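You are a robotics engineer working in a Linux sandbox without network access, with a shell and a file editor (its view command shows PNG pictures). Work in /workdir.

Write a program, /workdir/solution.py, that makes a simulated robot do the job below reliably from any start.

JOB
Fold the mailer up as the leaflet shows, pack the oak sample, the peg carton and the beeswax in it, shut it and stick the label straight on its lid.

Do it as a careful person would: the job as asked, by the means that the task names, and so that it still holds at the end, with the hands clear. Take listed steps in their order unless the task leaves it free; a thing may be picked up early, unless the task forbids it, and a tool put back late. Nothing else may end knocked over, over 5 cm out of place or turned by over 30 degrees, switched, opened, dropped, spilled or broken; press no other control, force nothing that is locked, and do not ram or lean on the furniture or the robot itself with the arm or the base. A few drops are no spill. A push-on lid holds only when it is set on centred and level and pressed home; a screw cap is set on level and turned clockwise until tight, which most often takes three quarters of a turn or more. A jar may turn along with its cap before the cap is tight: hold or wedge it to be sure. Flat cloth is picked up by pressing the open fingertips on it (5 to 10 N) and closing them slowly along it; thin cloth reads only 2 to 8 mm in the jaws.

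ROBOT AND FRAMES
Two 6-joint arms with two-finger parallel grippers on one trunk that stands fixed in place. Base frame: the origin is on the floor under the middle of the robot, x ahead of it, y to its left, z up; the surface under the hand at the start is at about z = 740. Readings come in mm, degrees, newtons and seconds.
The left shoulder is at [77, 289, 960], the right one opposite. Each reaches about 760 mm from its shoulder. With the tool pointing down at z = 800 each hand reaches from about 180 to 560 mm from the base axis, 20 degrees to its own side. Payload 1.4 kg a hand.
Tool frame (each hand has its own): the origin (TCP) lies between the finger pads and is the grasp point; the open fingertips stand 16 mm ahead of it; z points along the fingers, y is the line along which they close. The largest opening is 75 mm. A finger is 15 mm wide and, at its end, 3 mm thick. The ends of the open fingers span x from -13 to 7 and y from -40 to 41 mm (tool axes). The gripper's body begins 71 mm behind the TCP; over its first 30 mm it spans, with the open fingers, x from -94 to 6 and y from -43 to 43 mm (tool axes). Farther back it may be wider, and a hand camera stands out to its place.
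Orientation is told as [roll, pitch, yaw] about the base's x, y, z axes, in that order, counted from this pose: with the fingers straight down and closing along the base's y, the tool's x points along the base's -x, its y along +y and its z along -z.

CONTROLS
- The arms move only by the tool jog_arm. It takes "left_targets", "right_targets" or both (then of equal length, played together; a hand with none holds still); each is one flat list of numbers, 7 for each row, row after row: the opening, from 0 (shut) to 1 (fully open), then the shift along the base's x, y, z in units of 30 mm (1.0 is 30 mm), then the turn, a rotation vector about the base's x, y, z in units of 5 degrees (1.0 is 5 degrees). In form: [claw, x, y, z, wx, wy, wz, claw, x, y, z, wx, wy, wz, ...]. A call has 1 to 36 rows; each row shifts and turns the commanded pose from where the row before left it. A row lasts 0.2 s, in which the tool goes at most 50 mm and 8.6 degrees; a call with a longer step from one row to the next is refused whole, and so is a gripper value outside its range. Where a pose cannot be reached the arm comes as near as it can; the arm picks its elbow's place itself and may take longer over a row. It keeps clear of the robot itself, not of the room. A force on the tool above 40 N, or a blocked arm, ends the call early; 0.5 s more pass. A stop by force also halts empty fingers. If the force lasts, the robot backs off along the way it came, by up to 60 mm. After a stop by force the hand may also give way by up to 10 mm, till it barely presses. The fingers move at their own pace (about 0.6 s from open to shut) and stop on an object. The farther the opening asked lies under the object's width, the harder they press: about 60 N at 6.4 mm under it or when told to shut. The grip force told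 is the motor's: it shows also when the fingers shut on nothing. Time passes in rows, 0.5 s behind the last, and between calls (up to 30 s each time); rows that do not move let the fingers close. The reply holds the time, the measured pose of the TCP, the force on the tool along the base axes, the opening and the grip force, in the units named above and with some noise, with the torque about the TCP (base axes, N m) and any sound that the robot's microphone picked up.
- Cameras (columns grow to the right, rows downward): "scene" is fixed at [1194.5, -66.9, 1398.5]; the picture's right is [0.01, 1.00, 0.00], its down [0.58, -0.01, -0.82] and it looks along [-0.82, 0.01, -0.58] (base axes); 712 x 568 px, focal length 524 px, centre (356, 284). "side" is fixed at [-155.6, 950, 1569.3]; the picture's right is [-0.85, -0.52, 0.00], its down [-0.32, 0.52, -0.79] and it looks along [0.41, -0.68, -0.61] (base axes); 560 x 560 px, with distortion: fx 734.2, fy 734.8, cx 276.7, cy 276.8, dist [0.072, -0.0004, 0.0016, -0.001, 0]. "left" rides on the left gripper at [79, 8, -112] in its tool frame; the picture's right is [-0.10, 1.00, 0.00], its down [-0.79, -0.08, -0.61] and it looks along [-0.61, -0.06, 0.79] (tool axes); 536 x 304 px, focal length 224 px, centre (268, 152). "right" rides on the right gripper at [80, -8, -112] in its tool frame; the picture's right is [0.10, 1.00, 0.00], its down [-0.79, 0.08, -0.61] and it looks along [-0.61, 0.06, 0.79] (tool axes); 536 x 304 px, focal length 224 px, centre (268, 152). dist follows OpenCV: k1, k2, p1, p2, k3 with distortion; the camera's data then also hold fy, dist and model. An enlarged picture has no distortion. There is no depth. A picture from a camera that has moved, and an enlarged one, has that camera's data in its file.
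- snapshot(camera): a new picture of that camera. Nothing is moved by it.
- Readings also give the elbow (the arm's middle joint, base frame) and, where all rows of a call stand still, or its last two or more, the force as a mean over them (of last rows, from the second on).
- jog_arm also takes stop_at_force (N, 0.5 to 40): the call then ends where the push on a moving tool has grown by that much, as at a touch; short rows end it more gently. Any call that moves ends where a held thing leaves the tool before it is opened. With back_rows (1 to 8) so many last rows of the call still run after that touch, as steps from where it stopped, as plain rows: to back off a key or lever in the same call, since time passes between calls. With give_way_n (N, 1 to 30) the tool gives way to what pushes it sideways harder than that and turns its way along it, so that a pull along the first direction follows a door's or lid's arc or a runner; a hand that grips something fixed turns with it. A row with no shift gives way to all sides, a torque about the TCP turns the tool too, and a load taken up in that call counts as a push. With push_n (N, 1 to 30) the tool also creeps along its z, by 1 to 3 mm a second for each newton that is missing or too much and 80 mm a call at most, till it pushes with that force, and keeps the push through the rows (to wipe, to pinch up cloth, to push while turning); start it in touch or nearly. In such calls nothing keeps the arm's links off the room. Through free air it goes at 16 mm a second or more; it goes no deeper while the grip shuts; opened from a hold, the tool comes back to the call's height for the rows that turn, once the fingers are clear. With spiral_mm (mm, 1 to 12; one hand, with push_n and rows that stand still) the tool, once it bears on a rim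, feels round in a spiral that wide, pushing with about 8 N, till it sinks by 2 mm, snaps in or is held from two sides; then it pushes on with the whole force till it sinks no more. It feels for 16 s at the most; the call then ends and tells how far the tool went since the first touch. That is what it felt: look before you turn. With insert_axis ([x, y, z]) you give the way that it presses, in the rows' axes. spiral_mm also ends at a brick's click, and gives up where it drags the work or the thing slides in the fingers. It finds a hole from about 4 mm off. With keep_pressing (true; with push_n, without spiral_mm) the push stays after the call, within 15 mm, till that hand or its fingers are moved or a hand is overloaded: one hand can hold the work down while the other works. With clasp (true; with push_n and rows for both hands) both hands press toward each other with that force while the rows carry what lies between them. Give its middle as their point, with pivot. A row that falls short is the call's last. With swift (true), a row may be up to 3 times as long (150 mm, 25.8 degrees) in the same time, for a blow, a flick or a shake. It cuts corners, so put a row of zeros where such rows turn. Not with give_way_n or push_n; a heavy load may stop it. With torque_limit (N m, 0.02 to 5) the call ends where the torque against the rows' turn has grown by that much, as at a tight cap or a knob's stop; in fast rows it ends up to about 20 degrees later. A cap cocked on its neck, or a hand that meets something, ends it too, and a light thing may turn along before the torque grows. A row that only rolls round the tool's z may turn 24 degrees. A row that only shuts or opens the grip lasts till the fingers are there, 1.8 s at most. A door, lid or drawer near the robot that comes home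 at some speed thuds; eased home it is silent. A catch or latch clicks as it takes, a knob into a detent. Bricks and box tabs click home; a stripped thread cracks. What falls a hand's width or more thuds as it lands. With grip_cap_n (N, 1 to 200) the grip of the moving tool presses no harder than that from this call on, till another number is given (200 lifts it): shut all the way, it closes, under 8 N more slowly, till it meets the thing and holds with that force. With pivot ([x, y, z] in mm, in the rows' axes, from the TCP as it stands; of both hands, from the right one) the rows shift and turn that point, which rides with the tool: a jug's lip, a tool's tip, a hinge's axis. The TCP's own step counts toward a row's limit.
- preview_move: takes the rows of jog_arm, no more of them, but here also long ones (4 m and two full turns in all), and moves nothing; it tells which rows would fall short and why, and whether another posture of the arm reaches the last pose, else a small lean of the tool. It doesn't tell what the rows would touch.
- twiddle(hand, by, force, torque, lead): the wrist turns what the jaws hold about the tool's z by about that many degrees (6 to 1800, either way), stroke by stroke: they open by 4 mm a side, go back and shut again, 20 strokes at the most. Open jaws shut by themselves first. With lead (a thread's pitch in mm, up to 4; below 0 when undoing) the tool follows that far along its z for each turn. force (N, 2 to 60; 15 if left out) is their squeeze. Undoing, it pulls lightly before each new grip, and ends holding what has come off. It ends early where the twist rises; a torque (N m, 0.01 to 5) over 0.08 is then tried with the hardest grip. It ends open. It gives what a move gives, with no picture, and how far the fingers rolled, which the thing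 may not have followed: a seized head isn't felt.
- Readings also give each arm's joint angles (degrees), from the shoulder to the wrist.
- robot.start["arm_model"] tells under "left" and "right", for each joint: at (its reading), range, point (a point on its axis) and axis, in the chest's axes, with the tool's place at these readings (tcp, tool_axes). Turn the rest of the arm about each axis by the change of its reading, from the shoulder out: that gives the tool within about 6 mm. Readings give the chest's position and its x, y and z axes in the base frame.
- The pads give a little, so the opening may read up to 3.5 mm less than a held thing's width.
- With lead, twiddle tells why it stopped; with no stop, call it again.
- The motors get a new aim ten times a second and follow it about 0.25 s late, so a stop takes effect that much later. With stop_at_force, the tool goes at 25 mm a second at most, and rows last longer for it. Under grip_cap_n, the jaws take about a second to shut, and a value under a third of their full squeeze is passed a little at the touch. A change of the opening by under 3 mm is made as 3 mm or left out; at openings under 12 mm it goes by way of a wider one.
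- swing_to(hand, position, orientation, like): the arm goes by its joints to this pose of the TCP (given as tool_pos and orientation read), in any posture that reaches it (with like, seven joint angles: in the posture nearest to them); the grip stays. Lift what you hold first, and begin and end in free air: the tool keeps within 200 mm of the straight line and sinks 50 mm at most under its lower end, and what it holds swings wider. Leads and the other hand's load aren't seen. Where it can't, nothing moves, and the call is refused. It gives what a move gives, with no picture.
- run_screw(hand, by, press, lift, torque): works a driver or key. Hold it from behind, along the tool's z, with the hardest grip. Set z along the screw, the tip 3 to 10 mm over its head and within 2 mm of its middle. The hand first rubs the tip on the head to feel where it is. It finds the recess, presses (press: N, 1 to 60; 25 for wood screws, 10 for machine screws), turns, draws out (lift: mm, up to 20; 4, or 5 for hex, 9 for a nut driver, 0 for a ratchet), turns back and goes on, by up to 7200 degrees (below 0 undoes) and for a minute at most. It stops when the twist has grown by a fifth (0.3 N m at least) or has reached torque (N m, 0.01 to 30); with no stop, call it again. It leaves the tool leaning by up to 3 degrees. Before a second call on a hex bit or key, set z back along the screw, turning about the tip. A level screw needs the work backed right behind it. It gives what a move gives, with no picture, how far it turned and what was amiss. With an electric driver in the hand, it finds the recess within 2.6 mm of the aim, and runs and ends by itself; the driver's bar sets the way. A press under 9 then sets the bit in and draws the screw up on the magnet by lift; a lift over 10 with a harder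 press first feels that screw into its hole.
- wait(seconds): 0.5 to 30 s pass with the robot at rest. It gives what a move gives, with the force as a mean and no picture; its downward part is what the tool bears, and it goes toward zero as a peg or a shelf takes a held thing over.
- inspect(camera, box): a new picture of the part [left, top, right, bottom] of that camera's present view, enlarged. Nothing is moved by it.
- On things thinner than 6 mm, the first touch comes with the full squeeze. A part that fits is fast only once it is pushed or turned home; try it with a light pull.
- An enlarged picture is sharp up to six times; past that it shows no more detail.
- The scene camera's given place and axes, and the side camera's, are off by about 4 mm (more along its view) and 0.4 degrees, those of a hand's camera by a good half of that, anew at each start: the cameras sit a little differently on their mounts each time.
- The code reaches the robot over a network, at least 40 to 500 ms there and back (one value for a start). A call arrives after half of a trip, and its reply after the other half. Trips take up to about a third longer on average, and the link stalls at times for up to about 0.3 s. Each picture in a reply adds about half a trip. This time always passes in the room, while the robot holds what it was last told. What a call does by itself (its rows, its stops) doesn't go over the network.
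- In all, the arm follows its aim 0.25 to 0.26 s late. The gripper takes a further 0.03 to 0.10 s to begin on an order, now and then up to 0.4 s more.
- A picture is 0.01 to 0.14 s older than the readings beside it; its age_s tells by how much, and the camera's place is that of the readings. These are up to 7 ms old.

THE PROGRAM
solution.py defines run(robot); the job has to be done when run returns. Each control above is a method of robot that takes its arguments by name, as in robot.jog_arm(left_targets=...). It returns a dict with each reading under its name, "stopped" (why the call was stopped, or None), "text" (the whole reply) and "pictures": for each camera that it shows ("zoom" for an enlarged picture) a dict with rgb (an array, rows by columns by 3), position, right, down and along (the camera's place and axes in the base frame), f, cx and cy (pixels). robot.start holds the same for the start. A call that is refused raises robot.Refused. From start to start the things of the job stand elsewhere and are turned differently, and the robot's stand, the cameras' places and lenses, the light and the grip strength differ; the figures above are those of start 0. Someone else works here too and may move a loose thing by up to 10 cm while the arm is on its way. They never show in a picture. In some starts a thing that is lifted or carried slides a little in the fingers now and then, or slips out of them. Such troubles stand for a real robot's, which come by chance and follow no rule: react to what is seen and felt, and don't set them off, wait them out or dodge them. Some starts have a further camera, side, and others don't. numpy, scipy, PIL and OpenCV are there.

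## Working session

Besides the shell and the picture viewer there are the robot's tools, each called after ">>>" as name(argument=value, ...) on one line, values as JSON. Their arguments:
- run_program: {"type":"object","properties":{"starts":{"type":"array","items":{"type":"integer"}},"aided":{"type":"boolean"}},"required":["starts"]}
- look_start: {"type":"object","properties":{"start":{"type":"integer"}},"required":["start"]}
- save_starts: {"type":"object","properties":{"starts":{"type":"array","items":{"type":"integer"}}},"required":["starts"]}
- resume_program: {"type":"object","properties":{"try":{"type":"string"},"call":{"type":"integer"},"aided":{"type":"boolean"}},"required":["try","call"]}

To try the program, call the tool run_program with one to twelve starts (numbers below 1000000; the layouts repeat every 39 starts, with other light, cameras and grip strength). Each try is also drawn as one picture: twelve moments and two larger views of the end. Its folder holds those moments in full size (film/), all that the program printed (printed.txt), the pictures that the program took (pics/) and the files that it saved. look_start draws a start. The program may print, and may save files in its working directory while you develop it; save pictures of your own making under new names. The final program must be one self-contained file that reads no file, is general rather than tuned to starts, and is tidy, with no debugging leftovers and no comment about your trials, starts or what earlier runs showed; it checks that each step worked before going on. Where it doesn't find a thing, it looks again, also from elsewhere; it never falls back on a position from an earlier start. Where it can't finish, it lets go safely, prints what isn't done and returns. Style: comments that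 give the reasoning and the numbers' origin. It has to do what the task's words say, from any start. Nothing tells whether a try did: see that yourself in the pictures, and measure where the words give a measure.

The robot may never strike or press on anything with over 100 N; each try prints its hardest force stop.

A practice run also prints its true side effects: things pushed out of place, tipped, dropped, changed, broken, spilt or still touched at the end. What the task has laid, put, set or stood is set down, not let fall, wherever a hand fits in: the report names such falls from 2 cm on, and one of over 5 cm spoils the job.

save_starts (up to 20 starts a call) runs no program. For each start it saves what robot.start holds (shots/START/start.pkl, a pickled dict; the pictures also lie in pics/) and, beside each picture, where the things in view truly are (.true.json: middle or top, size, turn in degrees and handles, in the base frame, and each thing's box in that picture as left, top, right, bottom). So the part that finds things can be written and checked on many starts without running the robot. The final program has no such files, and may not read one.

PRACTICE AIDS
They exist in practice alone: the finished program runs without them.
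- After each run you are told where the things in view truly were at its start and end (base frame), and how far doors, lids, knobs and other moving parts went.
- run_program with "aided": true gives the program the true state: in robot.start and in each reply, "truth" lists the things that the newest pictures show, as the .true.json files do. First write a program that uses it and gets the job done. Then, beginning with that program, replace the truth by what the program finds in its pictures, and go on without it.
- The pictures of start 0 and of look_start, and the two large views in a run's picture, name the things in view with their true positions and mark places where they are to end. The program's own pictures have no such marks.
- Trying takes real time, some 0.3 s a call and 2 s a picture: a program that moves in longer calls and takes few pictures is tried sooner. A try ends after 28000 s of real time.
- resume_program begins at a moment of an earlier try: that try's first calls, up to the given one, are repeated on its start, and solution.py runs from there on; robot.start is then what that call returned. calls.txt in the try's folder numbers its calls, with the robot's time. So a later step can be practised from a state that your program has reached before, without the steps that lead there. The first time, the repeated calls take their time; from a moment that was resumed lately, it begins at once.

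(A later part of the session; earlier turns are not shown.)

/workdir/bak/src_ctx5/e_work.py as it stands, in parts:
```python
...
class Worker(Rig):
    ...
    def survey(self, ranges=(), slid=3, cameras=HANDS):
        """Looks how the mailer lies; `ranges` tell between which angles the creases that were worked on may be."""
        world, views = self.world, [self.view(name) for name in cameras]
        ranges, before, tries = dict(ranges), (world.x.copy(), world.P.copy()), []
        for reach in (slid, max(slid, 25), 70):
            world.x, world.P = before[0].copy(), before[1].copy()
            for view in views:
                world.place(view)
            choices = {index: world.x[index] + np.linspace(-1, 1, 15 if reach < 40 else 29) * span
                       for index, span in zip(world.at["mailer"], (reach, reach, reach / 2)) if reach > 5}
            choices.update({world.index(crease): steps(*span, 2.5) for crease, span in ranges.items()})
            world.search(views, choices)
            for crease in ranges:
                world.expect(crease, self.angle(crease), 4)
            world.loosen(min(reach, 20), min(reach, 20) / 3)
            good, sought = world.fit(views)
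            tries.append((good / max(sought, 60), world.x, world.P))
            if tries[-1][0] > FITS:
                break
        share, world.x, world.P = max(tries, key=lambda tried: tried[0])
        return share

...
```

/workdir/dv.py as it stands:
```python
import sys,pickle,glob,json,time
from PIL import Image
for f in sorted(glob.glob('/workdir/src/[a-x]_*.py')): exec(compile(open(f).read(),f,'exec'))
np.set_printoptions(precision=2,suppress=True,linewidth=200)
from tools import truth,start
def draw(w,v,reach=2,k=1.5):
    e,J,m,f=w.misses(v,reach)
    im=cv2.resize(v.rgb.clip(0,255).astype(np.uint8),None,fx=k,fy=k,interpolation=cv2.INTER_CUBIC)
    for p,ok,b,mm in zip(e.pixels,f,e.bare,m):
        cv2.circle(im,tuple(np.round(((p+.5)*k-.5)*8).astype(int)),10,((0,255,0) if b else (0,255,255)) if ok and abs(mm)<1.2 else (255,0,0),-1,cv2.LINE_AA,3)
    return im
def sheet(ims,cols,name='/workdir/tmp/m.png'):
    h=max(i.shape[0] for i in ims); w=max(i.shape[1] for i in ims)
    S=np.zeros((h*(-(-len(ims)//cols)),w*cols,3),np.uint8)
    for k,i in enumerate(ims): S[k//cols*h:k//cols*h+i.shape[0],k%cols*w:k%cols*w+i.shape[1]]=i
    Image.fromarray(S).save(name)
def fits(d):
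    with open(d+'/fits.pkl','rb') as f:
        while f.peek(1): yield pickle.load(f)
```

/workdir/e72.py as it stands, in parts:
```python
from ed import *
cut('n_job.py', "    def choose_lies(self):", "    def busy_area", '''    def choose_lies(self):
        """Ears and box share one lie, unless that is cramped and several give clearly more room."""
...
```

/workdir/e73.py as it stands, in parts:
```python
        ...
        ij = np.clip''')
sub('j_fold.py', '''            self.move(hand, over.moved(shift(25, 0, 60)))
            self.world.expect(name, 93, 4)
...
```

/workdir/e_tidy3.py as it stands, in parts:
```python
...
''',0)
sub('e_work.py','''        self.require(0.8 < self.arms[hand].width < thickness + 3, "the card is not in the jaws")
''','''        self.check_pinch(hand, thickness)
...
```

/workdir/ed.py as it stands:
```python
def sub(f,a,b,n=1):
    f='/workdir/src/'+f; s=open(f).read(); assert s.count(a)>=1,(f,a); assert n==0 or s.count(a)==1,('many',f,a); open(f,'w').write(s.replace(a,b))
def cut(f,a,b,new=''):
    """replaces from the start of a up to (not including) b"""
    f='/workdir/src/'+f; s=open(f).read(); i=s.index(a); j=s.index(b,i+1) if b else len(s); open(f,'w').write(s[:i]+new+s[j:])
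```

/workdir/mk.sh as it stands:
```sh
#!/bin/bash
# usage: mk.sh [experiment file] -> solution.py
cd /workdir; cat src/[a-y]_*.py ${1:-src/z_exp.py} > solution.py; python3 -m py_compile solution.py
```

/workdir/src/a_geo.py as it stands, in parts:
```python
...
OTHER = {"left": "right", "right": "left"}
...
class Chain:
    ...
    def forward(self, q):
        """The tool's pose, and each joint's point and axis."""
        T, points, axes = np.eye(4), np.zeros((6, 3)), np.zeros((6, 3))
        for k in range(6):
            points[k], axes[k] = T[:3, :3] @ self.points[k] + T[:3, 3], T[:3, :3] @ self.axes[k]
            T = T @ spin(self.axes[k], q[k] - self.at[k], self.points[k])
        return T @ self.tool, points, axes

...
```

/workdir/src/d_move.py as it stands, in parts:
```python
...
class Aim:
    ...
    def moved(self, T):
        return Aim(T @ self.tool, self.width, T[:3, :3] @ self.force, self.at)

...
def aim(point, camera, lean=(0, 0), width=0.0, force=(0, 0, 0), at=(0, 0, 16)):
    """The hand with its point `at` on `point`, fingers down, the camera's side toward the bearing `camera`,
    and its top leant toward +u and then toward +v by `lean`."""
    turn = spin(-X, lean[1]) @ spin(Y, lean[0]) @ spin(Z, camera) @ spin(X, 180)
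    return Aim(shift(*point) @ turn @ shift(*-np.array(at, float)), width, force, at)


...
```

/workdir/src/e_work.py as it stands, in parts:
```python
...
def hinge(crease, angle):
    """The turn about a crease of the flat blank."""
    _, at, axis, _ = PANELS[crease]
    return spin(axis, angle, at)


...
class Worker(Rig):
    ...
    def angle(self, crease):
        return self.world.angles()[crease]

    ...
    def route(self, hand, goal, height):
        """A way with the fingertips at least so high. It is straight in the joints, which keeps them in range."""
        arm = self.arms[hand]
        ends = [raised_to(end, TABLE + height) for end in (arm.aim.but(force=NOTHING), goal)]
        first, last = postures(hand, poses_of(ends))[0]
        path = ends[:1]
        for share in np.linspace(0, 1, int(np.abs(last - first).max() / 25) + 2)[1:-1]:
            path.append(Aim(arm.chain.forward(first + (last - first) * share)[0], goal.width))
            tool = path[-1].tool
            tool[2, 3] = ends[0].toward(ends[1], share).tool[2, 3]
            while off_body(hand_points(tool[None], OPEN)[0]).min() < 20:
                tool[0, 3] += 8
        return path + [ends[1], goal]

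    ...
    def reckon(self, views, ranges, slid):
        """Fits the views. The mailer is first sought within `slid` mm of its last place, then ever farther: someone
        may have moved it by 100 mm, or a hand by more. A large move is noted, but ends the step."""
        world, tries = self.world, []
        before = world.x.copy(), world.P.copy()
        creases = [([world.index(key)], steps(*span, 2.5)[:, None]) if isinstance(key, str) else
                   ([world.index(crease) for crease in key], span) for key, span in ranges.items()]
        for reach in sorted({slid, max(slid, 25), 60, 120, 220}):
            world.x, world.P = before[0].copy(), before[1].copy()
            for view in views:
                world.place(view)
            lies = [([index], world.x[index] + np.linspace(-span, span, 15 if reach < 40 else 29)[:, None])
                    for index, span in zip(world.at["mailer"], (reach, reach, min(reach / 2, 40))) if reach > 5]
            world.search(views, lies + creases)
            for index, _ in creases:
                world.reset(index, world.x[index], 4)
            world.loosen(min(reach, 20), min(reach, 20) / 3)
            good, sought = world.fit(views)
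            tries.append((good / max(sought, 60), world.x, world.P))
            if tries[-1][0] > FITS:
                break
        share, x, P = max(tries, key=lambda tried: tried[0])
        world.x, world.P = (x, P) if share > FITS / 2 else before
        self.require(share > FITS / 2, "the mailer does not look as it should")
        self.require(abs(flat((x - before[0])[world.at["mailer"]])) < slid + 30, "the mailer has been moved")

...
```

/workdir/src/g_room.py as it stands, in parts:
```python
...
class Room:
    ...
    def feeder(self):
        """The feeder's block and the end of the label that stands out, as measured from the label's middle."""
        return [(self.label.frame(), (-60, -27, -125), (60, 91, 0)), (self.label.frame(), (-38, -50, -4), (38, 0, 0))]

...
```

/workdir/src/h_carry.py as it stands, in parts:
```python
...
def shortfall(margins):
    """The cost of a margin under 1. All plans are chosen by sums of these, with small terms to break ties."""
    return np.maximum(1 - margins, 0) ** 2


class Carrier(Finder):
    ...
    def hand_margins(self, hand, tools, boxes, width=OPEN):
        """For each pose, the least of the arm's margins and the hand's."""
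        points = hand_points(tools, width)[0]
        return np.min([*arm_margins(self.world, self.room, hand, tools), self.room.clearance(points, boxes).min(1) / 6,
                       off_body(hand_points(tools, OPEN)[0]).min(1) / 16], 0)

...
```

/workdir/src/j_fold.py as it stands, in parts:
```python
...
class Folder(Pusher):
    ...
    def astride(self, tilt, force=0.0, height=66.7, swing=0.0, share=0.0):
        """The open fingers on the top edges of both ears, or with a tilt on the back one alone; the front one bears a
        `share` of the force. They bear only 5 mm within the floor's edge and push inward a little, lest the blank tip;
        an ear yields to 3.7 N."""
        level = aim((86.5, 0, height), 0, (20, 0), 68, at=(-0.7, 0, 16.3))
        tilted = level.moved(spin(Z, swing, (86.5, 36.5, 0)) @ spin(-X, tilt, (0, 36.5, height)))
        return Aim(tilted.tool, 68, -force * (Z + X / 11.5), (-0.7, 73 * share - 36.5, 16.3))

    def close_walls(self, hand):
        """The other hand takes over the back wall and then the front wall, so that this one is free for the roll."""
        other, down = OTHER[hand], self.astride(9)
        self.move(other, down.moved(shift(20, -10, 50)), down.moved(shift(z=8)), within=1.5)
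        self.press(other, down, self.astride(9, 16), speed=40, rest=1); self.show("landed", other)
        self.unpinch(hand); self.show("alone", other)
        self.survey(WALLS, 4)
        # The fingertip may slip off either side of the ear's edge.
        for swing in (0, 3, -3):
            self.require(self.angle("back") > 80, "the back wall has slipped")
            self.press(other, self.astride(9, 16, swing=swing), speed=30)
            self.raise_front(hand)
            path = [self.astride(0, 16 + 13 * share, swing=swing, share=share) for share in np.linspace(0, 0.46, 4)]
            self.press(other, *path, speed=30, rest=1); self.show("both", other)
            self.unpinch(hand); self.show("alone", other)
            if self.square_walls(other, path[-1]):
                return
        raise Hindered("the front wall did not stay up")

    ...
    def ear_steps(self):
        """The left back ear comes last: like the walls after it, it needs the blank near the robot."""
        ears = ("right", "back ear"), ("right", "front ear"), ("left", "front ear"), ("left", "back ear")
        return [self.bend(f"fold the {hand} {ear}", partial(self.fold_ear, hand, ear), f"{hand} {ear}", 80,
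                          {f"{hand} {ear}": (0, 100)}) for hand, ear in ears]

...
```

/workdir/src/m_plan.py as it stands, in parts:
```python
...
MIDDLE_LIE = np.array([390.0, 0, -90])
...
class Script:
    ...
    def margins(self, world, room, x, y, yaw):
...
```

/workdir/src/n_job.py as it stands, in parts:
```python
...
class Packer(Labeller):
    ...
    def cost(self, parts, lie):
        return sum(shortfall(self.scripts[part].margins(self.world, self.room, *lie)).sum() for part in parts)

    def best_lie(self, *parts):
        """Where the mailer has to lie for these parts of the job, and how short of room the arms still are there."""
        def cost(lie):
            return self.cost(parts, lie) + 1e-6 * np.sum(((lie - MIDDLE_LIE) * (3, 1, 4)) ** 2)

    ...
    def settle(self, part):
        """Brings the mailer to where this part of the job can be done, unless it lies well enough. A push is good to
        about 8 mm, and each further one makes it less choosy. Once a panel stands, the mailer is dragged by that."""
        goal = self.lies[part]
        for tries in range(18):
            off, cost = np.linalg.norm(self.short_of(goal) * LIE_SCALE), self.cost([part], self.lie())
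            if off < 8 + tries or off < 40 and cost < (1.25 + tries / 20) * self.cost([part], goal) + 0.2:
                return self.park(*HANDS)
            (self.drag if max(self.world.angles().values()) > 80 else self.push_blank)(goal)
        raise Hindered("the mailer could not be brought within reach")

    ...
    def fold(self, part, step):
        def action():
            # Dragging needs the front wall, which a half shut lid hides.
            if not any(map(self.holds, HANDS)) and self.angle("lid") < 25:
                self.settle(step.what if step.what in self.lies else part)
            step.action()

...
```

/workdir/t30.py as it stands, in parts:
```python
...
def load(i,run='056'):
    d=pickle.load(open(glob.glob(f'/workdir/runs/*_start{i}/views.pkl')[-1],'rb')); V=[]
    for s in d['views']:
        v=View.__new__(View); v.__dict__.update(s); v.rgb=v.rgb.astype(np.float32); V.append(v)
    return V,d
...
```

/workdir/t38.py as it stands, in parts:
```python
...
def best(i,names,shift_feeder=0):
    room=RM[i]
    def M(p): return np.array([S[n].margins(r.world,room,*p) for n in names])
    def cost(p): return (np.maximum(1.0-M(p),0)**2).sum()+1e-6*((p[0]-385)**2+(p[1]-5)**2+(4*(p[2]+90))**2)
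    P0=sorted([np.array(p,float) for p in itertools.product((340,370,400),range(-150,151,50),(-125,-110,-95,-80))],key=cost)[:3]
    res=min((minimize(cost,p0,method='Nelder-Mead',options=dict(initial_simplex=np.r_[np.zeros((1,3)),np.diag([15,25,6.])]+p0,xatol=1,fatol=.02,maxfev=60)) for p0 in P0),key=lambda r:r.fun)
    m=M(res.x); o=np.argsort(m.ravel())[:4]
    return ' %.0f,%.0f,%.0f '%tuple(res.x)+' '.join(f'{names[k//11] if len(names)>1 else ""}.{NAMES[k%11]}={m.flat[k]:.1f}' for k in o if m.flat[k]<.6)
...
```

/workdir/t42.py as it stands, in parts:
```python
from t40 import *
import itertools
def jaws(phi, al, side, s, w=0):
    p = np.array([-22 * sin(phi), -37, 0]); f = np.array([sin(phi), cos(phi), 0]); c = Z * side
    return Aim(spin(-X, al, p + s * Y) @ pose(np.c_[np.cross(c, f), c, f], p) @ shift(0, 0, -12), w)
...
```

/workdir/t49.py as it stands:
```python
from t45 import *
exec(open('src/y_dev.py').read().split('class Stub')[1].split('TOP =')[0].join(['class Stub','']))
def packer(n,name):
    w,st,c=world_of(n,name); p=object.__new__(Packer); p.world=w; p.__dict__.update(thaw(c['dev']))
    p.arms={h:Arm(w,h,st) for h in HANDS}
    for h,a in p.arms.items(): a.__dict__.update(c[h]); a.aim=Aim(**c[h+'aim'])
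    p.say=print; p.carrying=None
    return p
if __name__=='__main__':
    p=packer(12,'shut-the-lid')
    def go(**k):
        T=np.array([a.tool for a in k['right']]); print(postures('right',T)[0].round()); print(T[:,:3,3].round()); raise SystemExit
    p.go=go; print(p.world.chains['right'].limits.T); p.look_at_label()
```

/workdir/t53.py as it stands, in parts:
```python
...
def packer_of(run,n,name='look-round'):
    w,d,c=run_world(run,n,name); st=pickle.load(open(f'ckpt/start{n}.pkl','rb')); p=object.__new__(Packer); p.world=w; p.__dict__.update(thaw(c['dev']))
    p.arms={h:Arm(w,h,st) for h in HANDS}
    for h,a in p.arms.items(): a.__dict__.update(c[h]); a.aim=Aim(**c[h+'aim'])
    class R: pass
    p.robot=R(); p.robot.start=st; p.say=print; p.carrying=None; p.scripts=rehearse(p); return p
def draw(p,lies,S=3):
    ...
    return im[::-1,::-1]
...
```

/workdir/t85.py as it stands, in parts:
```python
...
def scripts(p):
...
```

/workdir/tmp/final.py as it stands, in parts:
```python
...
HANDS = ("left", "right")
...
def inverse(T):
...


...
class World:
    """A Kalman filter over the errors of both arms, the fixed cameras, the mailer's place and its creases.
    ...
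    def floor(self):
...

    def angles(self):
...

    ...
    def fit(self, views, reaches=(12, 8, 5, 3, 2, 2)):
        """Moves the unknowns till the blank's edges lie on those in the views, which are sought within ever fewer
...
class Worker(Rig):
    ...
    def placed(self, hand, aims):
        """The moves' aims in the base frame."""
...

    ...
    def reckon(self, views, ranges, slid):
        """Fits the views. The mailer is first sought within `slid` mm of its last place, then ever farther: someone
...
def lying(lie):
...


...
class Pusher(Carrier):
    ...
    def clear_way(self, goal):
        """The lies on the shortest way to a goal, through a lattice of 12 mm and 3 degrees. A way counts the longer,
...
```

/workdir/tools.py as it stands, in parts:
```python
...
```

```bash
cd /workdir && export OMP_NUM_THREADS=1; grep -h "^lies" runs/081_start315/log.txt runs/081_start276/log.txt | sed -E 's/array//g; s/ +/ /g; s/fold the //g' | cut -c1-700; grep -n "==\|TROUBLE" runs/081_start315/log.txt | cut -c1-200; cat > t96.py <<'F'
from t53 import *
p=packer_of('081',315); np.set_printoptions(precision=2,suppress=True,linewidth=200)
k='crease the front wall'
print('hand card bar table apart | L range, room, bar | R ...')
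for lie in [(366,-105,-80),p.lies[k],(346,-2,-121)]:
    for k2 in (k,'raise the walls and roll the right side'):
        m=p.scripts[k2].margins(p.world,p.room,*lie); print(lie,m,shortfall(m).sum().round(2))
print({n:(t['centre'],t['yaw'],t.get('size')) for n,t in p.tr.items() if 'feeder' in n or 'leaf' in n})
print(p.room.feeder())
cv2.imwrite('tmp/m.png',draw(p,[p.lie(),np.array([366,-105,-80.])]))
F
python3 t96.py; sed -n '/^def shortfall/,/^$/p;/^def arm_margins/,/^$/p' src/*.py
```

```text
lies {'right back ear': ([ 455. , -110.8, -96.8]), 'right front ear': ([ 455. , -110.8, -96.8]), 'left front ear': ([ 455. , -110.8, -96.8]), 'left back ear': ([ 368.7, -100.5, -80.8]), 'crease the right flap': ([ 368.7, -100.5, -80.8]), 'crease the left flap': ([ 368.7, -100.5, -80.8]), 'crease the front wall': ([ 368.7, -100.5, -80.8]), 'raise the walls and roll the right side': ([ 368.7, -100.5, -80.8]), 'roll the left side': ([ 368.7, -100.5, -80.8]), 'lid': ([389.9, -0.5, -90. ])}
lies {'right back ear': ([ 455.5, -108.3, -97.4]), 'right front ear': ([ 455.5, -108.3, -97.4]), 'left front ear': ([ 455.5, -108.3, -97.4]), 'left back ear': ([368. , -98.2, -81.6]), 'crease the right flap': ([368. , -98.2, -81.6]), 'crease the left flap': ([368. , -98.2, -81.6]), 'crease the front wall': ([368. , -98.2, -81.6]), 'raise the walls and roll the right side': ([368. , -98.2, -81.6]), 'roll the left side': ([368. , -98.2, -81.6]), 'lid': ([389.9, -0.5, -90. ])}
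29:== look round done at call 27 t=69
43:== make room done at call 83 t=171
60:== fold the right back ear done at call 149 t=284
68:== fold the right front ear done at call 176 t=331
76:== fold the left front ear done at call 207 t=384
88:== fold the left back ear done at call 247 t=460
90:TROUBLE crease the right flap the card is not in the jaws
98:== crease the right flap done at call 283 t=535
105:== crease the left flap done at call 303 t=579
107:TROUBLE crease the front wall stopped in row 17 (right hand): the force on the tool passed its limit at 43 N (the readings are from after the stop); the commanded pose is now the measured one
120:TROUBLE crease the front wall stopped in row 2 (right hand): the force on the tool passed its limit at 49 N (the readings are from after the stop); the commanded pose is now the measured one
128:TROUBLE crease the front wall stopped in row 16 (right hand): the force on the tool passed its limit at 40 N (the readings are from after the stop); the commanded pose is now the measured one
136:TROUBLE crease the front wall stopped in row 16 (right hand): the force on the tool passed its limit at 40 N (the readings are from after the stop); the commanded pose is now the measured one
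hand card bar table apart | L range, room, bar | R ...
(366, -105, -80) [-0.41  0.14  1.7   8.25  1.34  1.56 10.93  4.44  1.86  5.46  3.15] 2.74
(366, -105, -80) [ 0.1   0.14  1.73  8.25  1.36  1.9  10.6   4.55  1.86  3.88  2.61] 1.55
[ 368.71 -100.46  -80.81] [-0.07  0.09  1.7   8.25  1.31  1.47 10.64  4.45  2.06  5.51  3.28] 1.99
[ 368.71 -100.46  -80.81] [ 0.37  0.23  1.8   8.25  1.35  1.89 10.07  4.56  2.06  3.92  2.73] 0.99
(346, -2, -121) [3.18 0.63 0.51 8.25 0.84 0.35 7.96 4.03 2.9  8.1  1.53] 0.83
(346, -2, -121) [ 0.63  0.63 -1.2   8.25  0.7   1.27  8.39  4.3   0.74  4.79 -0.96] 9.11
{'label feeder': ([272.0, -298.0, 777.0], -65.0, [120.0, 118.0, 75.0]), 'mailer leaflet': ([694.0, 233.0, 873.0], -96.0, [420.0, 193.0, 265.0])}
[(array([[   0.42,    0.91,    0.  ,  242.22],
       [  -0.91,    0.42,    0.  , -310.92],
       [   0.  ,    0.  ,    1.  ,  815.  ],
       [   0.  ,    0.  ,    0.  ,    1.  ]]), (-60, -27, -125), (60, 91, 0)), (array([[   0.42,    0.91,    0.  ,  242.22],
       [  -0.91,    0.42,    0.  , -310.92],
       [   0.  ,    0.  ,    1.  ,  815.  ],
       [   0.  ,    0.  ,    0.  ,    1.  ]]), (-38, -50, -4), (38, 0, 0))]
def arm_margins(world, room, hand, tools):
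    """For each pose, how well the joints stay in range and the arm keeps clear; 1 is enough, 0 is at the limit.
    Here and in all other margins, the divisor is about how far the plan may be off."""
    q, balls = postures(hand, tools)
    low, high = (world.chains[hand].limits + world.x[world.at[hand, "joints"], None]).T
    return np.array([np.minimum(q - low, high - q).min(1) / 8 + 0.2,
                     (room.clearance(balls, room.feeder()) - ARM_RADII).min(1) / 15,
                     (off_body(balls) - ARM_RADII).min(1) / 25 + 0.5])

def shortfall(margins):
    """The cost of a margin under 1. All plans are chosen by sums of these, with small terms to break ties."""
    return np.maximum(1 - margins, 0) ** 2
```

View /workdir/tmp/m.png

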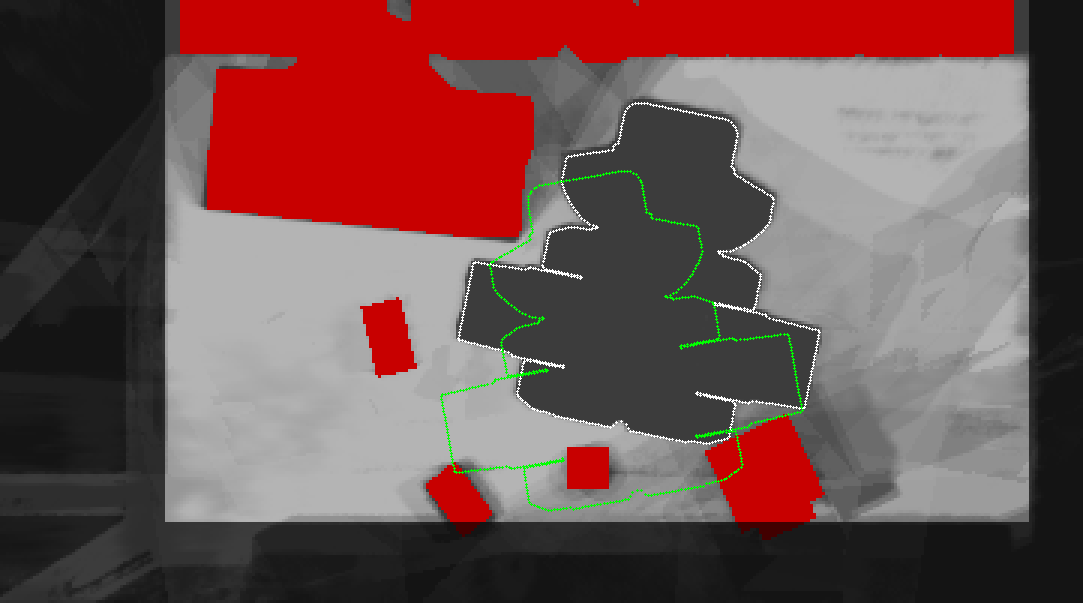

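```bash
cd /workdir && cp -r src bak/src_081 && head -30 src/a_geo.py && cat > e75.py <<'F'
from ed import *
sub('e_work.py','''        """A way with the fingertips at least so high. It is straight in the joints, which keeps them in range."""''',
'''        """A way with the fingertips at least so high. It is straight in the joints, which keeps them in range. The
        jaws only open at its end, lest a finger hook the card that it has just left."""''')
sub('e_work.py','''arm.chain.forward(first + (last - first) * share)[0], goal.width))''','''arm.chain.forward(first + (last - first) * share)[0], min(arm.aim.width, goal.width)))''')
sub('e_work.py','''(reach, reach, min(reach / 2, 40))''','''(reach, reach, reach / 2)''')
sub('j_fold.py','''        other, down = OTHER[hand], self.astride(9)
''','''        # A wall that is short of upright takes the fingertip along as it comes up.
        other, down = OTHER[hand], self.astride(9).moved(hinge("back", np.clip(self.angle("back") - 91, -10, 0)))
''')
sub('n_job.py','''        """Brings the mailer to where this part of the job can be done, unless it lies well enough. A push is good to
        about 8 mm, and each further one makes it less choosy. Once a panel stands, the mailer is dragged by that."""
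        goal = self.lies[part]
''','''        """Brings the mailer to where this part of the job can be done, unless it lies well enough. A push is good to
        about 8 mm and a drag by an upright panel to 4; each further one makes it less choosy."""
        goal = self.lies[part]
        bring, near = (self.drag, 4) if max(self.world.angles().values()) > 80 else (self.push_blank, 8)
''')
sub('n_job.py','''if off < 8 + tries or''','''if off < near + tries or''')
sub('n_job.py','''            (self.drag if max(self.world.angles().values()) > 80 else self.push_blank)(goal)
''','''            bring(goal)
''')
sub('n_job.py','''        def action():
            # Dragging needs''','''        tries = itertools.count()

        def action():
            # A step that has failed in a cramped lie gets the one that suits it best.
            if next(tries) and self.cost([step.what], self.lie()) > 0.8:
                self.lies[step.what] = self.best_lie(step.what)[0]
            # Dragging needs''')
F
python3 e75.py; cat t89.py
```

```text
"""Folds the mailer, packs the oak sample, the peg carton and the beeswax in it, shuts it and labels its lid.

The leaflet's order is kept: the front and back walls go up with their ears turned in; the right side, then the left,
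is rolled over the ears till its tabs click; the goods go in; the lid's wings and tuck flap are folded; the lid is
shut; the label goes on. A crease springs back to about 0.55 of the angle that it was bent to, so the creases are
bent beforehand, and those that have to stand by themselves are bent flat.

The hands truly lie degrees off their readings. So a jointed model of the blank is fitted to each picture, and one
filter learns from that where the card is and how the arms and cameras err.

Units are mm, degrees, newtons and seconds. The mailer's frame has its origin on the table under the middle of the
box's floor, v toward the lid, u to the right of that and z up. A crease's angle is 0 in the flat blank.
"""
import re
from collections import namedtuple
from contextlib import suppress
from functools import partial

import cv2
import numpy as np
from scipy.optimize import minimize
from scipy.sparse.csgraph import dijkstra
from scipy.spatial import KDTree
from scipy.spatial.distance import cdist
from scipy.spatial.transform import Rotation

X, Y, Z = np.eye(3)
# The table's height is the task's; the card's thickness shows on its cut edges and in the jaws.
TABLE = 740.0
CARD = 3.0
from dv import *
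d=f'/workdir/runs/{sys.argv[1]}_start{sys.argv[2]}'; want=[int(x) for x in sys.argv[3:]]; ims=[]
st=pickle.load(open(f'/workdir/ckpt/start{sys.argv[2]}.pkl','rb'))
for f in fits(d):
    if f['n'] in want:
        w=World(st); w.x,w.P,w.mounts=f['x'].copy(),f['P0'].copy(),f['mounts']
        for vd in f['views']:
            v=object.__new__(View); v.__dict__.update(vd); v.rgb=v.rgb.astype(np.float32); w.place(v); ims.append(draw(w,v,2,1.4))
sheet(ims,2)
```

```bash
cd /workdir && python3 - <<'F'
from ed import *
sub('a_geo.py','import re\n','import itertools\nimport re\n')
F
grep -n "travel(\|route(" src/*.py | cut -c1-170; cat > t97.py <<'F'
from dv import *
d=f'/workdir/runs/{sys.argv[1]}_start{sys.argv[2]}'; want=[int(x) for x in sys.argv[3:]]
st=pickle.load(open(f'/workdir/ckpt/start{sys.argv[2]}.pkl','rb'))
for f in fits(d):
    if f['n'] in want:
        w=World(st); w.x,w.P,w.mounts,w.last_seen_at=f['x0'].copy(),f['P0'].copy(),f['mounts'],dict(f['seen']); vs=[]
        for vd in f['views']:
            v=object.__new__(View); v.__dict__.update(vd); v.rgb=v.rgb.astype(np.float32); vs.append(v)
        p=object.__new__(Worker); p.world=w; fit=w.fit
        def logged(*a):
            g=fit(*a); print('   ',g,w.x[w.at['mailer']]); return g
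        w.fit=logged; t=time.time()
        try: p.reckon(vs,f['ranges'],f['slid'])
        except Hindered as e: print(e)
        m=f['old']['mailer']; print(f['n'],[v.name for v in vs],w.x[w.at['mailer']],m['centre'],m['yaw'],round(time.time()-t))
F
export OMP_NUM_THREADS=1; python3 - <<'F'
from dv import *
print([f['n'] for f in fits('/workdir/runs/081_start176') if f['n']>595])
F
python3 t97.py 081 176 601
```

```text
src/e_work.py:83:    def route(self, hand, goal, height):
src/e_work.py:98:    def travel(self, hand, goal, height, **options):
src/e_work.py:99:        self.go(**{hand: self.route(hand, goal, height)}, **options)
src/e_work.py:108:                paths[hand] = self.route(hand, goal, 105)
src/g_room.py:211:                self.travel(hand, aside, 105)
src/h_carry.py:78:            self.travel("left", grip.drawn_back(100).moved(good.frame()), 100)
src/h_carry.py:104:        self.travel("left", hook.drawn_back(45), 100)
src/h_carry.py:123:        self.go(left=self.route("left", over.moved(shift(*by)), height) + [over], speed=130, within=2)
src/i_push.py:119:        self.travel(hand, start.moved(shift(z=5)), 95, within=2.5)
src/l_label.py:88:        self.travel("right", overs[np.argmax(np.minimum(margins, 2))], 120)
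src/l_label.py:107:        self.travel("right", around.drawn_back(35), 130, within=2)
src/l_label.py:128:        self.travel("left", self.placed("left", [on.moved(shift(25, 0, 40))])[0], 105)
src/l_label.py:137:        self.travel("right", raised_to(over, TABLE + LABEL_WAY), LABEL_WAY, speed=110)
src/l_label.py:158:        self.travel("right", self.placed("right", above)[0], 105, within=2)
src/m_plan.py:41:    def route(self, hand, goal, height):
src/n_job.py:106:            self.travel("left", self.placed("left", [aim((25, 0, 105 + base), 0, (14, 0), OPEN)])[0], 105)
[601, 605, 609, 613, 617, 621, 625, 629, 633, 637, 641, 645, 649, 653, 657, 661]
    (np.int64(1), 389) [386.8  -20.36 -86.03]
    (np.int64(42), 392) [358.38 -59.89 -79.54]
    (np.int64(53), 405) [331.06 -93.76 -55.6 ]
    (np.int64(54), 417) [ 344.64 -139.9  -101.13]
    (np.int64(255), 494) [ 333.2  -173.2    -9.75]
the mailer has been moved
601 ['left', 'right'] [ 333.2  -173.2    -9.75] [334.0, -170.0, 741.0] -10.0 3
```

```bash
cd /workdir && export OMP_NUM_THREADS=1; sed -n 96,128p src/h_carry.py; sed -n '/def hand_margins/,/^$/p;/def stand_by/,/^$/p' src/*.py; cat > t96.py <<'F'
from t53 import *
p=packer_of('081',176,'crease-the-tuck-flap'); np.set_printoptions(precision=2,suppress=True,linewidth=200)
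p.say=lambda *a:None
for lie in [(333,-173,-10),(333,173,-170),(390,-100,-40),(390,100,-140),(480,0,-90),(300,0,-90),(390,100,-90)]:
    p.world.x[p.world.at['mailer']]=lie
    changes=[lying(l)@inverse(p.world.floor()) for l in p.clear_way(MIDDLE_LIE)]; out=[]
    for hand in HANDS:
        for nm,h in (('f0',aim((45,-59,44),0,(15,-10))),('f180',aim((45,-59,44),180,(15,-10))),('side',aim((89.7,-19,45),-90,(0,-8)))):
            tool=p.placed(hand,[h])[0].tool
            m=p.hand_margins(hand,np.array([np.eye(4),*changes])@tool,p.room.feeder(),34); out.append(f'{hand[0]} {nm} {m.min():.1f}')
    print(lie,out)
F
python3 t96.py
```

```text
            costs += np.repeat((0, 0.05, 0.15), 12)
            room = np.min([self.room.clearance(solid(track, TABLE + 8), boxes), -self.room.off_table(track) - 30])
            then = self.plan_carry(good, shift(*solid(80 * way, 0)) @ good.frame(), targets, prices)[0]
            total = costs.min() + shortfall(room / 60) + np.sqrt(then) / 3
            choices.append((total, way, hooks[costs.argmin()], costs.min()))
        _, way, hook, cost = min(choices, key=lambda choice: choice[0])
        self.require(cost < 1, f"no finger fits behind the {good.name}")
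        end = hook.moved(shift(*solid(98 * way, 0)))
        self.travel("left", hook.drawn_back(45), 100)
        self.go(left=[hook], within=3, speed=80)
        self.push(60, 1, left=[end.but(force=solid(1.5 * way, 0))]); self.show("pushed free", "left")
        self.go(left=[end.moved(shift(*solid(-12 * way, 12))), end.moved(shift(*solid(-12 * way, 60)))])
        good.place += 80 * way

    def carry(self, good, targets, prices, height, by=NOTHING):
        """Takes a good to the best of the targets and sets it down. On the way its bottom is so high, and it comes
        straight in from the offset `by`."""
        arm = self.arms["left"]
        self.stand_by("right")
        grip, target = self.come_over(good, targets, prices)
        around, down = grip.moved(good.frame()), grip.but(0).moved(target)
        self.go(left=[around], within=2, speed=90)
        self.push(rest=7, grip_cap_n=LIGHT_GRIP, left=[around.but(0)]); self.show("gripped", "left")
        # By the task, the pads may let the jaws read 3.5 mm under a thing's width.
        self.require(-5 < arm.width - good.size[1] < 3, f"the {good.name} is not in the jaws")
        self.carrying = good
        over = down.moved(shift(z=TABLE + height - target[2, 3]))
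        self.go(left=self.route("left", over.moved(shift(*by)), height) + [over], speed=130, within=2)
        self.require(arm.width > good.size[1] - 6, f"the {good.name} has slipped from the jaws")
        self.push(70, left=[down.moved(shift(z=6))])
        self.push(25, 1, left=[down.but(force=-2.5 * Z)]); self.show("set", "left")
        self.carrying = None
        good.place, good.yaw, good.base = flat(target[:3, 3]), bearing(flat(target[:3, 0])), target[2, 3] - TABLE
    def stand_by(self, *hands):
        """Takes hands up and out to their own sides, the farther if the mailer lies that way."""
        for hand in hands:
            out = 330 + np.clip(SIDE[hand] * self.world.floor()[1, 3], 0, 150)
            aside = self.overhead(hand, 330, out, 880, 120, (0, 15))
            if np.abs(between(self.arms[hand].aim.tool, aside.tool)).max() > 1:
                self.travel(hand, aside, 105)

    def hand_margins(self, hand, tools, boxes, width=OPEN):
        """For each pose, the least of the arm's margins and the hand's."""
        points = hand_points(tools, width)[0]
        return np.min([*arm_margins(self.world, self.room, hand, tools), self.room.clearance(points, boxes).min(1) / 6,
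                       off_body(hand_points(tools, OPEN)[0]).min(1) / 16], 0)

    def stand_by(self, *hands):
        self.park(*hands)
        self.aside |= set(hands)

(333, -173, -10) ['l f0 -39.8', 'l f180 -13.7', 'l side -3.7', 'r f0 -5.9', 'r f180 -1.2', 'r side 2.0']
(333, 173, -170) ['l f0 -6.5', 'l f180 -4.1', 'l side 2.0', 'r f0 -39.9', 'r f180 -13.8', 'r side -4.3']
(390, -100, -40) ['l f0 2.5', 'l f180 -7.7', 'l side 2.0', 'r f0 -0.5', 'r f180 -1.2', 'r side 4.7']
(390, 100, -140) ['l f0 -2.2', 'l f180 -2.4', 'l side 4.2', 'r f0 1.1', 'r f180 -7.3', 'r side 0.2']
(480, 0, -90) ['l f0 4.3', 'l f180 -1.5', 'l side 4.4', 'r f0 4.3', 'r f180 -1.2', 'r side 4.1']
(300, 0, -90) ['l f0 0.0', 'l f180 -2.2', 'l side 2.0', 'r f0 0.0', 'r f180 -2.8', 'r side 2.0']
(390, 100, -90) ['l f0 3.3', 'l f180 -2.2', 'l side 4.1', 'r f0 4.3', 'r f180 -3.4', 'r side -2.2']
```

```bash
cd /workdir && export OMP_NUM_THREADS=1; ./mk.sh && V=9 python3 fake.py 9 | cut -c1-160 | grep -E "TROUBLE|END|Err|FAIL"; cat final.py; python3 final.py /workdir/solution.py; wc solution.py; awk 'length>120' solution.py | head; grep -n "show(\|say(\|seen(" solution.py | head; python3 -m pyflakes solution.py 2>&1 | head
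```

```text
END 570 1000.6000000000004 cpu 26 wall 25 MB 472 < 
"""Builds the final file: the sources without the development hooks, and the final run()."""
import glob, re, sys, py_compile
text = ''.join(open(f).read() for f in sorted(glob.glob('/workdir/src/[a-x]_*.py')))
text = text.replace("\n    def show(self, *_):\n        pass\n", "")
text = re.sub(r"(; self\.(show|say|seen)\(.*\))$", "", text, flags=re.M)
text = re.sub(r"^ +self\.(show|say|seen)\(.*\)\n", "", text, flags=re.M)
assert not re.search(r"\.(show|say|seen)\(|truth", text), re.findall(r".*(?:\.(?:show|say|seen)\(|truth).*", text)
out = sys.argv[1] if len(sys.argv) > 1 else '/workdir/tmp/final.py'
open(out, 'w').write(text)
py_compile.compile(out, doraise=True)
print(out, text.count('\n'), 'lines')
/workdir/solution.py 2954 lines
  2954  19822 157584 solution.py
python3.13: No module named pyflakes
```

```bash
cd /workdir && export OMP_NUM_THREADS=1; tail -25 fake.py | cut -c1-200; V=9 python3 fake.py 9 2>&1 | tail -5 | cut -c1-200
```

```text
    def inspect(s,camera,box): return dict(pictures={'zoom':s.start['pictures'][camera]})
_i,_p,_q=Dev.__init__,Rig.push,Worker.press; Fake.pushing=False
def init(s,r): Fake.d=s; _i(s,r)
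def push(s,*a,**k): Fake.pushing=True; r=_p(s,*a,**k); Fake.pushing=False; return r
def press(s,*a,**k): Fake.pushing=True; r=_q(s,*a,**k); Fake.pushing=False; return r
Dev.__init__,Rig.push,Worker.press=init,push,press
World.fit=lambda s,*a,**k:(100,100)
World.search=lambda s,*a,**k:None
def spot(s,th,views,near=None,faint=1):
    if th.place is None: t=s.tr[th.name]; th.place,th.yaw=flat(t['centre']),t['yaw']
    return near!=20
Dev.spot=spot; Dev.require=lambda s,ok,why:ok or ('jaws' in why or 'inner wall' in why) or s.say('LIMIT require',why); Dev.dump=lambda s,f:None
def fb(s,v): m=s.tr['mailer']; s.world.reset(s.world.at['mailer'],[*m['centre'][:2],m['yaw']],1); return 1
Dev.find_blank=fb; g['turn_label_to_feeder']=lambda *a:None
import t34; RM=t34.rooms()
def rest(s): r=RM[NUMBER%39]; s.off_rest,s.off_table,s.wood=r.off_rest,r.off_table,r.wood
Room.map_the_rest=rest
Arm.learn=lambda s:s.lead.fill(0)
find_mount=g['find_mount']=lambda v,h:nominal_mount(h)
os.makedirs('/workdir/tmp/fake',exist_ok=True); os.chdir('/workdir/tmp/fake')
for i in sys.argv[1:]:
    open('log.txt','w').close(); t=time.time(); run(Fake(int(i))); L=open('log.txt').read().split('\n')
    print('start',i,'cpu',round(time.time()-t,1),([''] + [l for l in L if ' t=' in l])[-1][:30])
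    for k,l in enumerate(L):
        if any(k in l for k in ('LIMIT','TROUBLE','NOT DONE','FAILED','END','Error','File','lies','plan')): print(l[:230].replace('LIMIT ',''),'<',next((m.split(':')[0] for m in L[k:] if ' t=' in m),'
Traceback (most recent call last):
  File "/workdir/fake.py", line 40, in <module>
    _i,_p,_q=Dev.__init__,Rig.push,Worker.press; Fake.pushing=False
             ^^^
NameError: name 'Dev' is not defined
```

>>> run_program(starts=[177,178,179,180,181,182,184,185,186,187,188,189], aided=false)

```text
start 177: the program ran to its end; ended at 993 s after 622 calls; force stops 0; side effects: none; picture: runs/082_start177/film.png
truly, at the start (base frame, mm): mailer middle [364.0, -30.0, 741.0], turned -107.0 degrees; oak sample middle [562.0, 394.0, 748.0], turned 106.0 degrees; mailer inside top [368.0, -31.0, 743.0], turned -107.0 degrees; peg carton middle [557.0, 202.0, 748.0], turned 115.0 degrees; beeswax middle [416.0, 364.0, 748.0], turned -51.0 degrees; label middle [429.0, -370.0, 815.0], turned -117.0 degrees; mailer right front ear middle [243.0, -114.0, 741.0], turned to -0.0 degrees (shut 90.0, open 0.0); mailer front wall middle [275.0, -3.0, 741.0], turned to 0.0 degrees (shut 90.0, open 0.0); mailer right outer wall middle [327.0, -152.0, 741.0], turned to -0.0 degrees (shut 90.0, open 0.0); mailer right wall top middle [317.0, -188.0, 741.0], turned to 0.0 degrees (shut 90.0, open 0.0); mailer right inner wall middle [306.0, -224.0, 741.0], turned to 0.0 degrees (shut 90.0, open 0.0); mailer right back ear middle [419.0, -168.0, 741.0], turned to 0.0 degrees (shut 90.0, open 0.0); mailer left front ear middle [310.0, 108.0, 741.0], turned to -0.0 degrees (shut 90.0, open 0.0); mailer left inner wall middle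 [423.0, 165.0, 741.0], turned to 0.0 degrees (shut 90.0, open 0.0); mailer back wall middle [454.0, -57.0, 741.0], turned to -0.0 degrees (shut 90.0, open 0.0); mailer left wall top middle [412.0, 129.0, 741.0], turned to 0.0 degrees (shut 90.0, open 0.0)
truly, at the end (base frame, mm): label middle [363.0, -25.0, 810.0], turned -93.0 degrees; mailer right wall top middle [363.0, -96.0, 810.0], turned to 93.1 degrees (shut 90.0, open 0.0); mailer left wall top middle [372.0, 84.0, 810.0], turned to 93.1 degrees (shut 90.0, open 0.0); mailer right outer wall middle [363.0, -99.0, 776.0], turned to 89.6 degrees (shut 90.0, open 0.0); mailer left outer wall middle [373.0, 88.0, 776.0], turned to 89.6 degrees (shut 90.0, open 0.0); mailer right inner wall middle [364.0, -92.0, 776.0], turned to 86.3 degrees (shut 90.0, open 0.0); mailer right lid wing middle [365.0, -86.0, 783.0], turned to 94.1 degrees (shut 90.0, open 0.0); mailer left inner wall middle [372.0, 80.0, 776.0], turned to 86.3 degrees (shut 90.0, open 0.0); mailer left lid wing middle [373.0, 74.0, 783.0], turned to 94.3 degrees (shut 90.0, open 0.0); mailer lid middle [368.0, -6.0, 808.0], turned to 91.2 degrees (shut 90.0, open 0.0); label feeder middle [458.0, -385.0, 777.0], turned -117.0 degrees; mailer front wall middle [309.0, -3.0, 776.0], turned to 89.3 degrees (shut 90.0, open 0.0); mailer back wall middle [426.0, -9.0, 776.0], turned to 91.1 degrees (shut 90.0, open 0.0); mailer leaflet middle [755.0, 311.0, 873.0], turned -87.0 degrees
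truly, parts that move: mailer right front ear turns from 90 (shut) to 0 (open) degrees: -0 at the start, -0 to 172 on the way, 90.9 at the end; mailer front wall turns from 90 (shut) to 0 (open) degrees: 0 at the start, -1.5 to 92.3 on the way, 89.3 at the end; mailer right outer wall turns from 90 (shut) to 0 (open) degrees: -0 at the start, -4 to 90.4 on the way, 89.6 at the end; mailer right wall top turns from 90 (shut) to 0 (open) degrees: 0 at the start, -0.9 to 98 on the way, 93.1 at the end; mailer right inner wall turns from 90 (shut) to 0 (open) degrees: 0 at the start, -0.5 to 109.6 on the way, 86.3 at the end; mailer right back ear turns from 90 (shut) to 0 (open) degrees: 0 at the start, 0 to 172 on the way, 90 at the end; mailer left front ear turns from 90 (shut) to 0 (open) degrees: -0 at the start, -0 to 172 on the way, 89.5 at the end; mailer left inner wall turns from 90 (shut) to 0 (open) degrees: 0 at the start, 0 to 102.2 on the way, 86.3 at the end
The mailer is folded, packed, shut and labelled.

start 178: the program ran to its end; ended at 1082 s after 593 calls; force stops 0; side effects: none; picture: runs/082_start178/film.png
truly, at the start (base frame, mm): mailer middle [420.0, -109.0, 741.0], turned -68.0 degrees; oak sample middle [579.0, 243.0, 748.0], turned 108.0 degrees; mailer inside top [424.0, -107.0, 743.0], turned -68.0 degrees; peg carton middle [527.0, 339.0, 748.0], turned 176.0 degrees; beeswax middle [416.0, 220.0, 748.0], turned 131.0 degrees; label middle [598.0, -356.0, 815.0], turned -127.0 degrees; mailer front wall middle [334.0, -144.0, 741.0], turned to 0.0 degrees (shut 90.0, open 0.0); mailer left front ear middle [291.0, -36.0, 741.0], turned to -0.0 degrees (shut 90.0, open 0.0); mailer right front ear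 middle [379.0, -251.0, 741.0], turned to -0.0 degrees (shut 90.0, open 0.0); mailer left outer wall middle [372.0, 10.0, 741.0], turned to -0.0 degrees (shut 90.0, open 0.0); mailer left wall top middle [358.0, 45.0, 741.0], turned to 0.0 degrees (shut 90.0, open 0.0); mailer right outer wall middle [468.0, -227.0, 741.0], turned to -0.0 degrees (shut 90.0, open 0.0); mailer back wall middle [507.0, -73.0, 741.0], turned to -0.0 degrees (shut 90.0, open 0.0); mailer left inner wall middle [344.0, 79.0, 741.0], turned to 0.0 degrees (shut 90.0, open 0.0); mailer right wall top middle [483.0, -262.0, 741.0], turned to 0.0 degrees (shut 90.0, open 0.0); mailer left back ear middle [462.0, 34.0, 741.0], turned to 0.0 degrees (shut 90.0, open 0.0)
truly, at the end (base frame, mm): label middle [389.0, -19.0, 810.0], turned -85.0 degrees; mailer right wall top middle [401.0, -91.0, 810.0], turned to 93.1 degrees (shut 90.0, open 0.0); mailer left wall top middle [384.0, 89.0, 810.0], turned to 93.1 degrees (shut 90.0, open 0.0); mailer left outer wall middle [384.0, 92.0, 776.0], turned to 89.6 degrees (shut 90.0, open 0.0); mailer right outer wall middle [401.0, -94.0, 776.0], turned to 89.6 degrees (shut 90.0, open 0.0); mailer left inner wall middle [384.0, 85.0, 776.0], turned to 86.3 degrees (shut 90.0, open 0.0); mailer right inner wall middle [400.0, -87.0, 776.0], turned to 86.3 degrees (shut 90.0, open 0.0); mailer left lid wing middle [386.0, 79.0, 783.0], turned to 94.5 degrees (shut 90.0, open 0.0); mailer right lid wing middle [401.0, -81.0, 783.0], turned to 94.6 degrees (shut 90.0, open 0.0); mailer lid middle [393.0, -1.0, 808.0], turned to 91.2 degrees (shut 90.0, open 0.0); mailer front wall middle [333.0, -7.0, 776.0], turned to 89.3 degrees (shut 90.0, open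 0.0); mailer back wall middle [450.0, 4.0, 776.0], turned to 91.1 degrees (shut 90.0, open 0.0); label feeder middle [624.0, -376.0, 777.0], turned -127.0 degrees; mailer leaflet middle [805.0, 241.0, 873.0], turned -89.0 degrees
truly, parts that move: mailer front wall turns from 90 (shut) to 0 (open) degrees: 0 at the start, -1.4 to 92.3 on the way, 89.3 at the end; mailer left front ear turns from 90 (shut) to 0 (open) degrees: -0 at the start, -0 to 172 on the way, 89.5 at the end; mailer right front ear turns from 90 (shut) to 0 (open) degrees: -0 at the start, -0 to 172 on the way, 89.5 at the end; mailer left outer wall turns from 90 (shut) to 0 (open) degrees: -0 at the start, -3.7 to 90.4 on the way, 89.6 at the end; mailer left wall top turns from 90 (shut) to 0 (open) degrees: 0 at the start, -0.9 to 98.2 on the way, 93.1 at the end; mailer right outer wall turns from 90 (shut) to 0 (open) degrees: -0 at the start, -4.5 to 90.4 on the way, 89.6 at the end; mailer back wall turns from 90 (shut) to 0 (open) degrees: -0 at the start, -0.1 to 92.3 on the way, 91.1 at the end; mailer left inner wall turns from 90 (shut) to 0 (open) degrees: 0 at the start, -0.5 to 101.5 on the way, 86.3 at the end
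The mailer is folded, packed, shut and labelled.

start 179: the program ran to its end; ended at 1047 s after 670 calls; force stops 1, the hardest at 40 N; side effects: none; picture: runs/082_start179/film.png
truly, at the start (base frame, mm): mailer middle [463.0, -32.0, 741.0], turned -33.0 degrees; oak sample middle [539.0, 371.0, 748.0], turned -66.0 degrees; mailer inside top [465.0, -29.0, 743.0], turned -33.0 degrees; peg carton middle [343.0, 204.0, 748.0], turned 103.0 degrees; beeswax middle [426.0, 386.0, 748.0], turned -12.0 degrees; label middle [328.0, -346.0, 815.0], turned -69.0 degrees; label feeder middle [359.0, -334.0, 777.0], turned -69.0 degrees; mailer left back ear middle [416.0, 109.0, 741.0], turned to 0.0 degrees (shut 90.0, open 0.0); mailer left inner wall middle [293.0, 79.0, 741.0], turned to 0.0 degrees (shut 90.0, open 0.0); mailer left lid wing middle [475.0, 182.0, 741.0], turned to 0.0 degrees (shut 90.0, open 0.0); mailer left wall top middle [325.0, 59.0, 741.0], turned to -0.0 degrees (shut 90.0, open 0.0); mailer left outer wall middle [356.0, 38.0, 741.0], turned to -0.0 degrees (shut 90.0, open 0.0); mailer back wall middle [515.0, 46.0, 741.0], turned to -0.0 degrees (shut 90.0, open 0.0); mailer lid middle [565.0, 123.0, 741.0], turned to -0.0 degrees (shut 90.0, open 0.0); mailer left front ear middle [315.0, -46.0, 741.0], turned to -0.0 degrees (shut 90.0, open 0.0); mailer tuck flap middle [613.0, 197.0, 741.0], turned to -0.0 degrees (shut 90.0, open 0.0)
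truly, at the end (base frame, mm): label middle [388.0, -21.0, 810.0], turned -91.0 degrees; mailer right wall top middle [388.0, -94.0, 810.0], turned to 93.1 degrees (shut 90.0, open 0.0); mailer left wall top middle [394.0, 87.0, 810.0], turned to 93.0 degrees (shut 90.0, open 0.0); mailer right outer wall middle [388.0, -97.0, 776.0], turned to 89.6 degrees (shut 90.0, open 0.0); mailer left outer wall middle [394.0, 90.0, 776.0], turned to 89.6 degrees (shut 90.0, open 0.0); mailer right inner wall middle [388.0, -90.0, 776.0], turned to 86.3 degrees (shut 90.0, open 0.0); mailer right lid wing middle [390.0, -84.0, 783.0], turned to 93.1 degrees (shut 90.0, open 0.0); mailer left inner wall middle [393.0, 83.0, 776.0], turned to 86.4 degrees (shut 90.0, open 0.0); mailer left lid wing middle [394.0, 77.0, 783.0], turned to 92.0 degrees (shut 90.0, open 0.0); label feeder middle [359.0, -334.0, 777.0], turned -69.0 degrees; mailer lid middle [391.0, -4.0, 808.0], turned to 91.2 degrees (shut 90.0, open 0.0); mailer front wall middle [331.0, -2.0, 776.0], turned to 89.3 degrees (shut 90.0, open 0.0); mailer back wall middle [449.0, -5.0, 776.0], turned to 91.1 degrees (shut 90.0, open 0.0); mailer leaflet middle [812.0, 365.0, 873.0], turned -89.0 degrees
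truly, parts that move: mailer left back ear turns from 90 (shut) to 0 (open) degrees: 0 at the start, 0 to 172 on the way, 89.5 at the end; mailer left inner wall turns from 90 (shut) to 0 (open) degrees: 0 at the start, -0.1 to 103.7 on the way, 86.4 at the end; mailer left lid wing turns from 90 (shut) to 0 (open) degrees: 0 at the start, -4.2 to 172 on the way, 92 at the end; mailer left wall top turns from 90 (shut) to 0 (open) degrees: -0 at the start, -0.4 to 98.2 on the way, 93 at the end; mailer left outer wall turns from 90 (shut) to 0 (open) degrees: -0 at the start, -2.4 to 90.4 on the way, 89.6 at the end; mailer back wall turns from 90 (shut) to 0 (open) degrees: -0 at the start, -0.2 to 92.3 on the way, 91.1 at the end; mailer lid turns from 90 (shut) to 0 (open) degrees: -0 at the start, -65.1 to 91.4 on the way, 91.2 at the end; mailer left front ear turns from 90 (shut) to 0 (open) degrees: -0 at the start, -0 to 172 on the way, 89.5 at the end
The mailer is folded, packed, shut and labelled.

start 180: the program ran to its end; ended at 1204 s after 633 calls; force stops 0; side effects: none; picture: runs/082_start180/film.png
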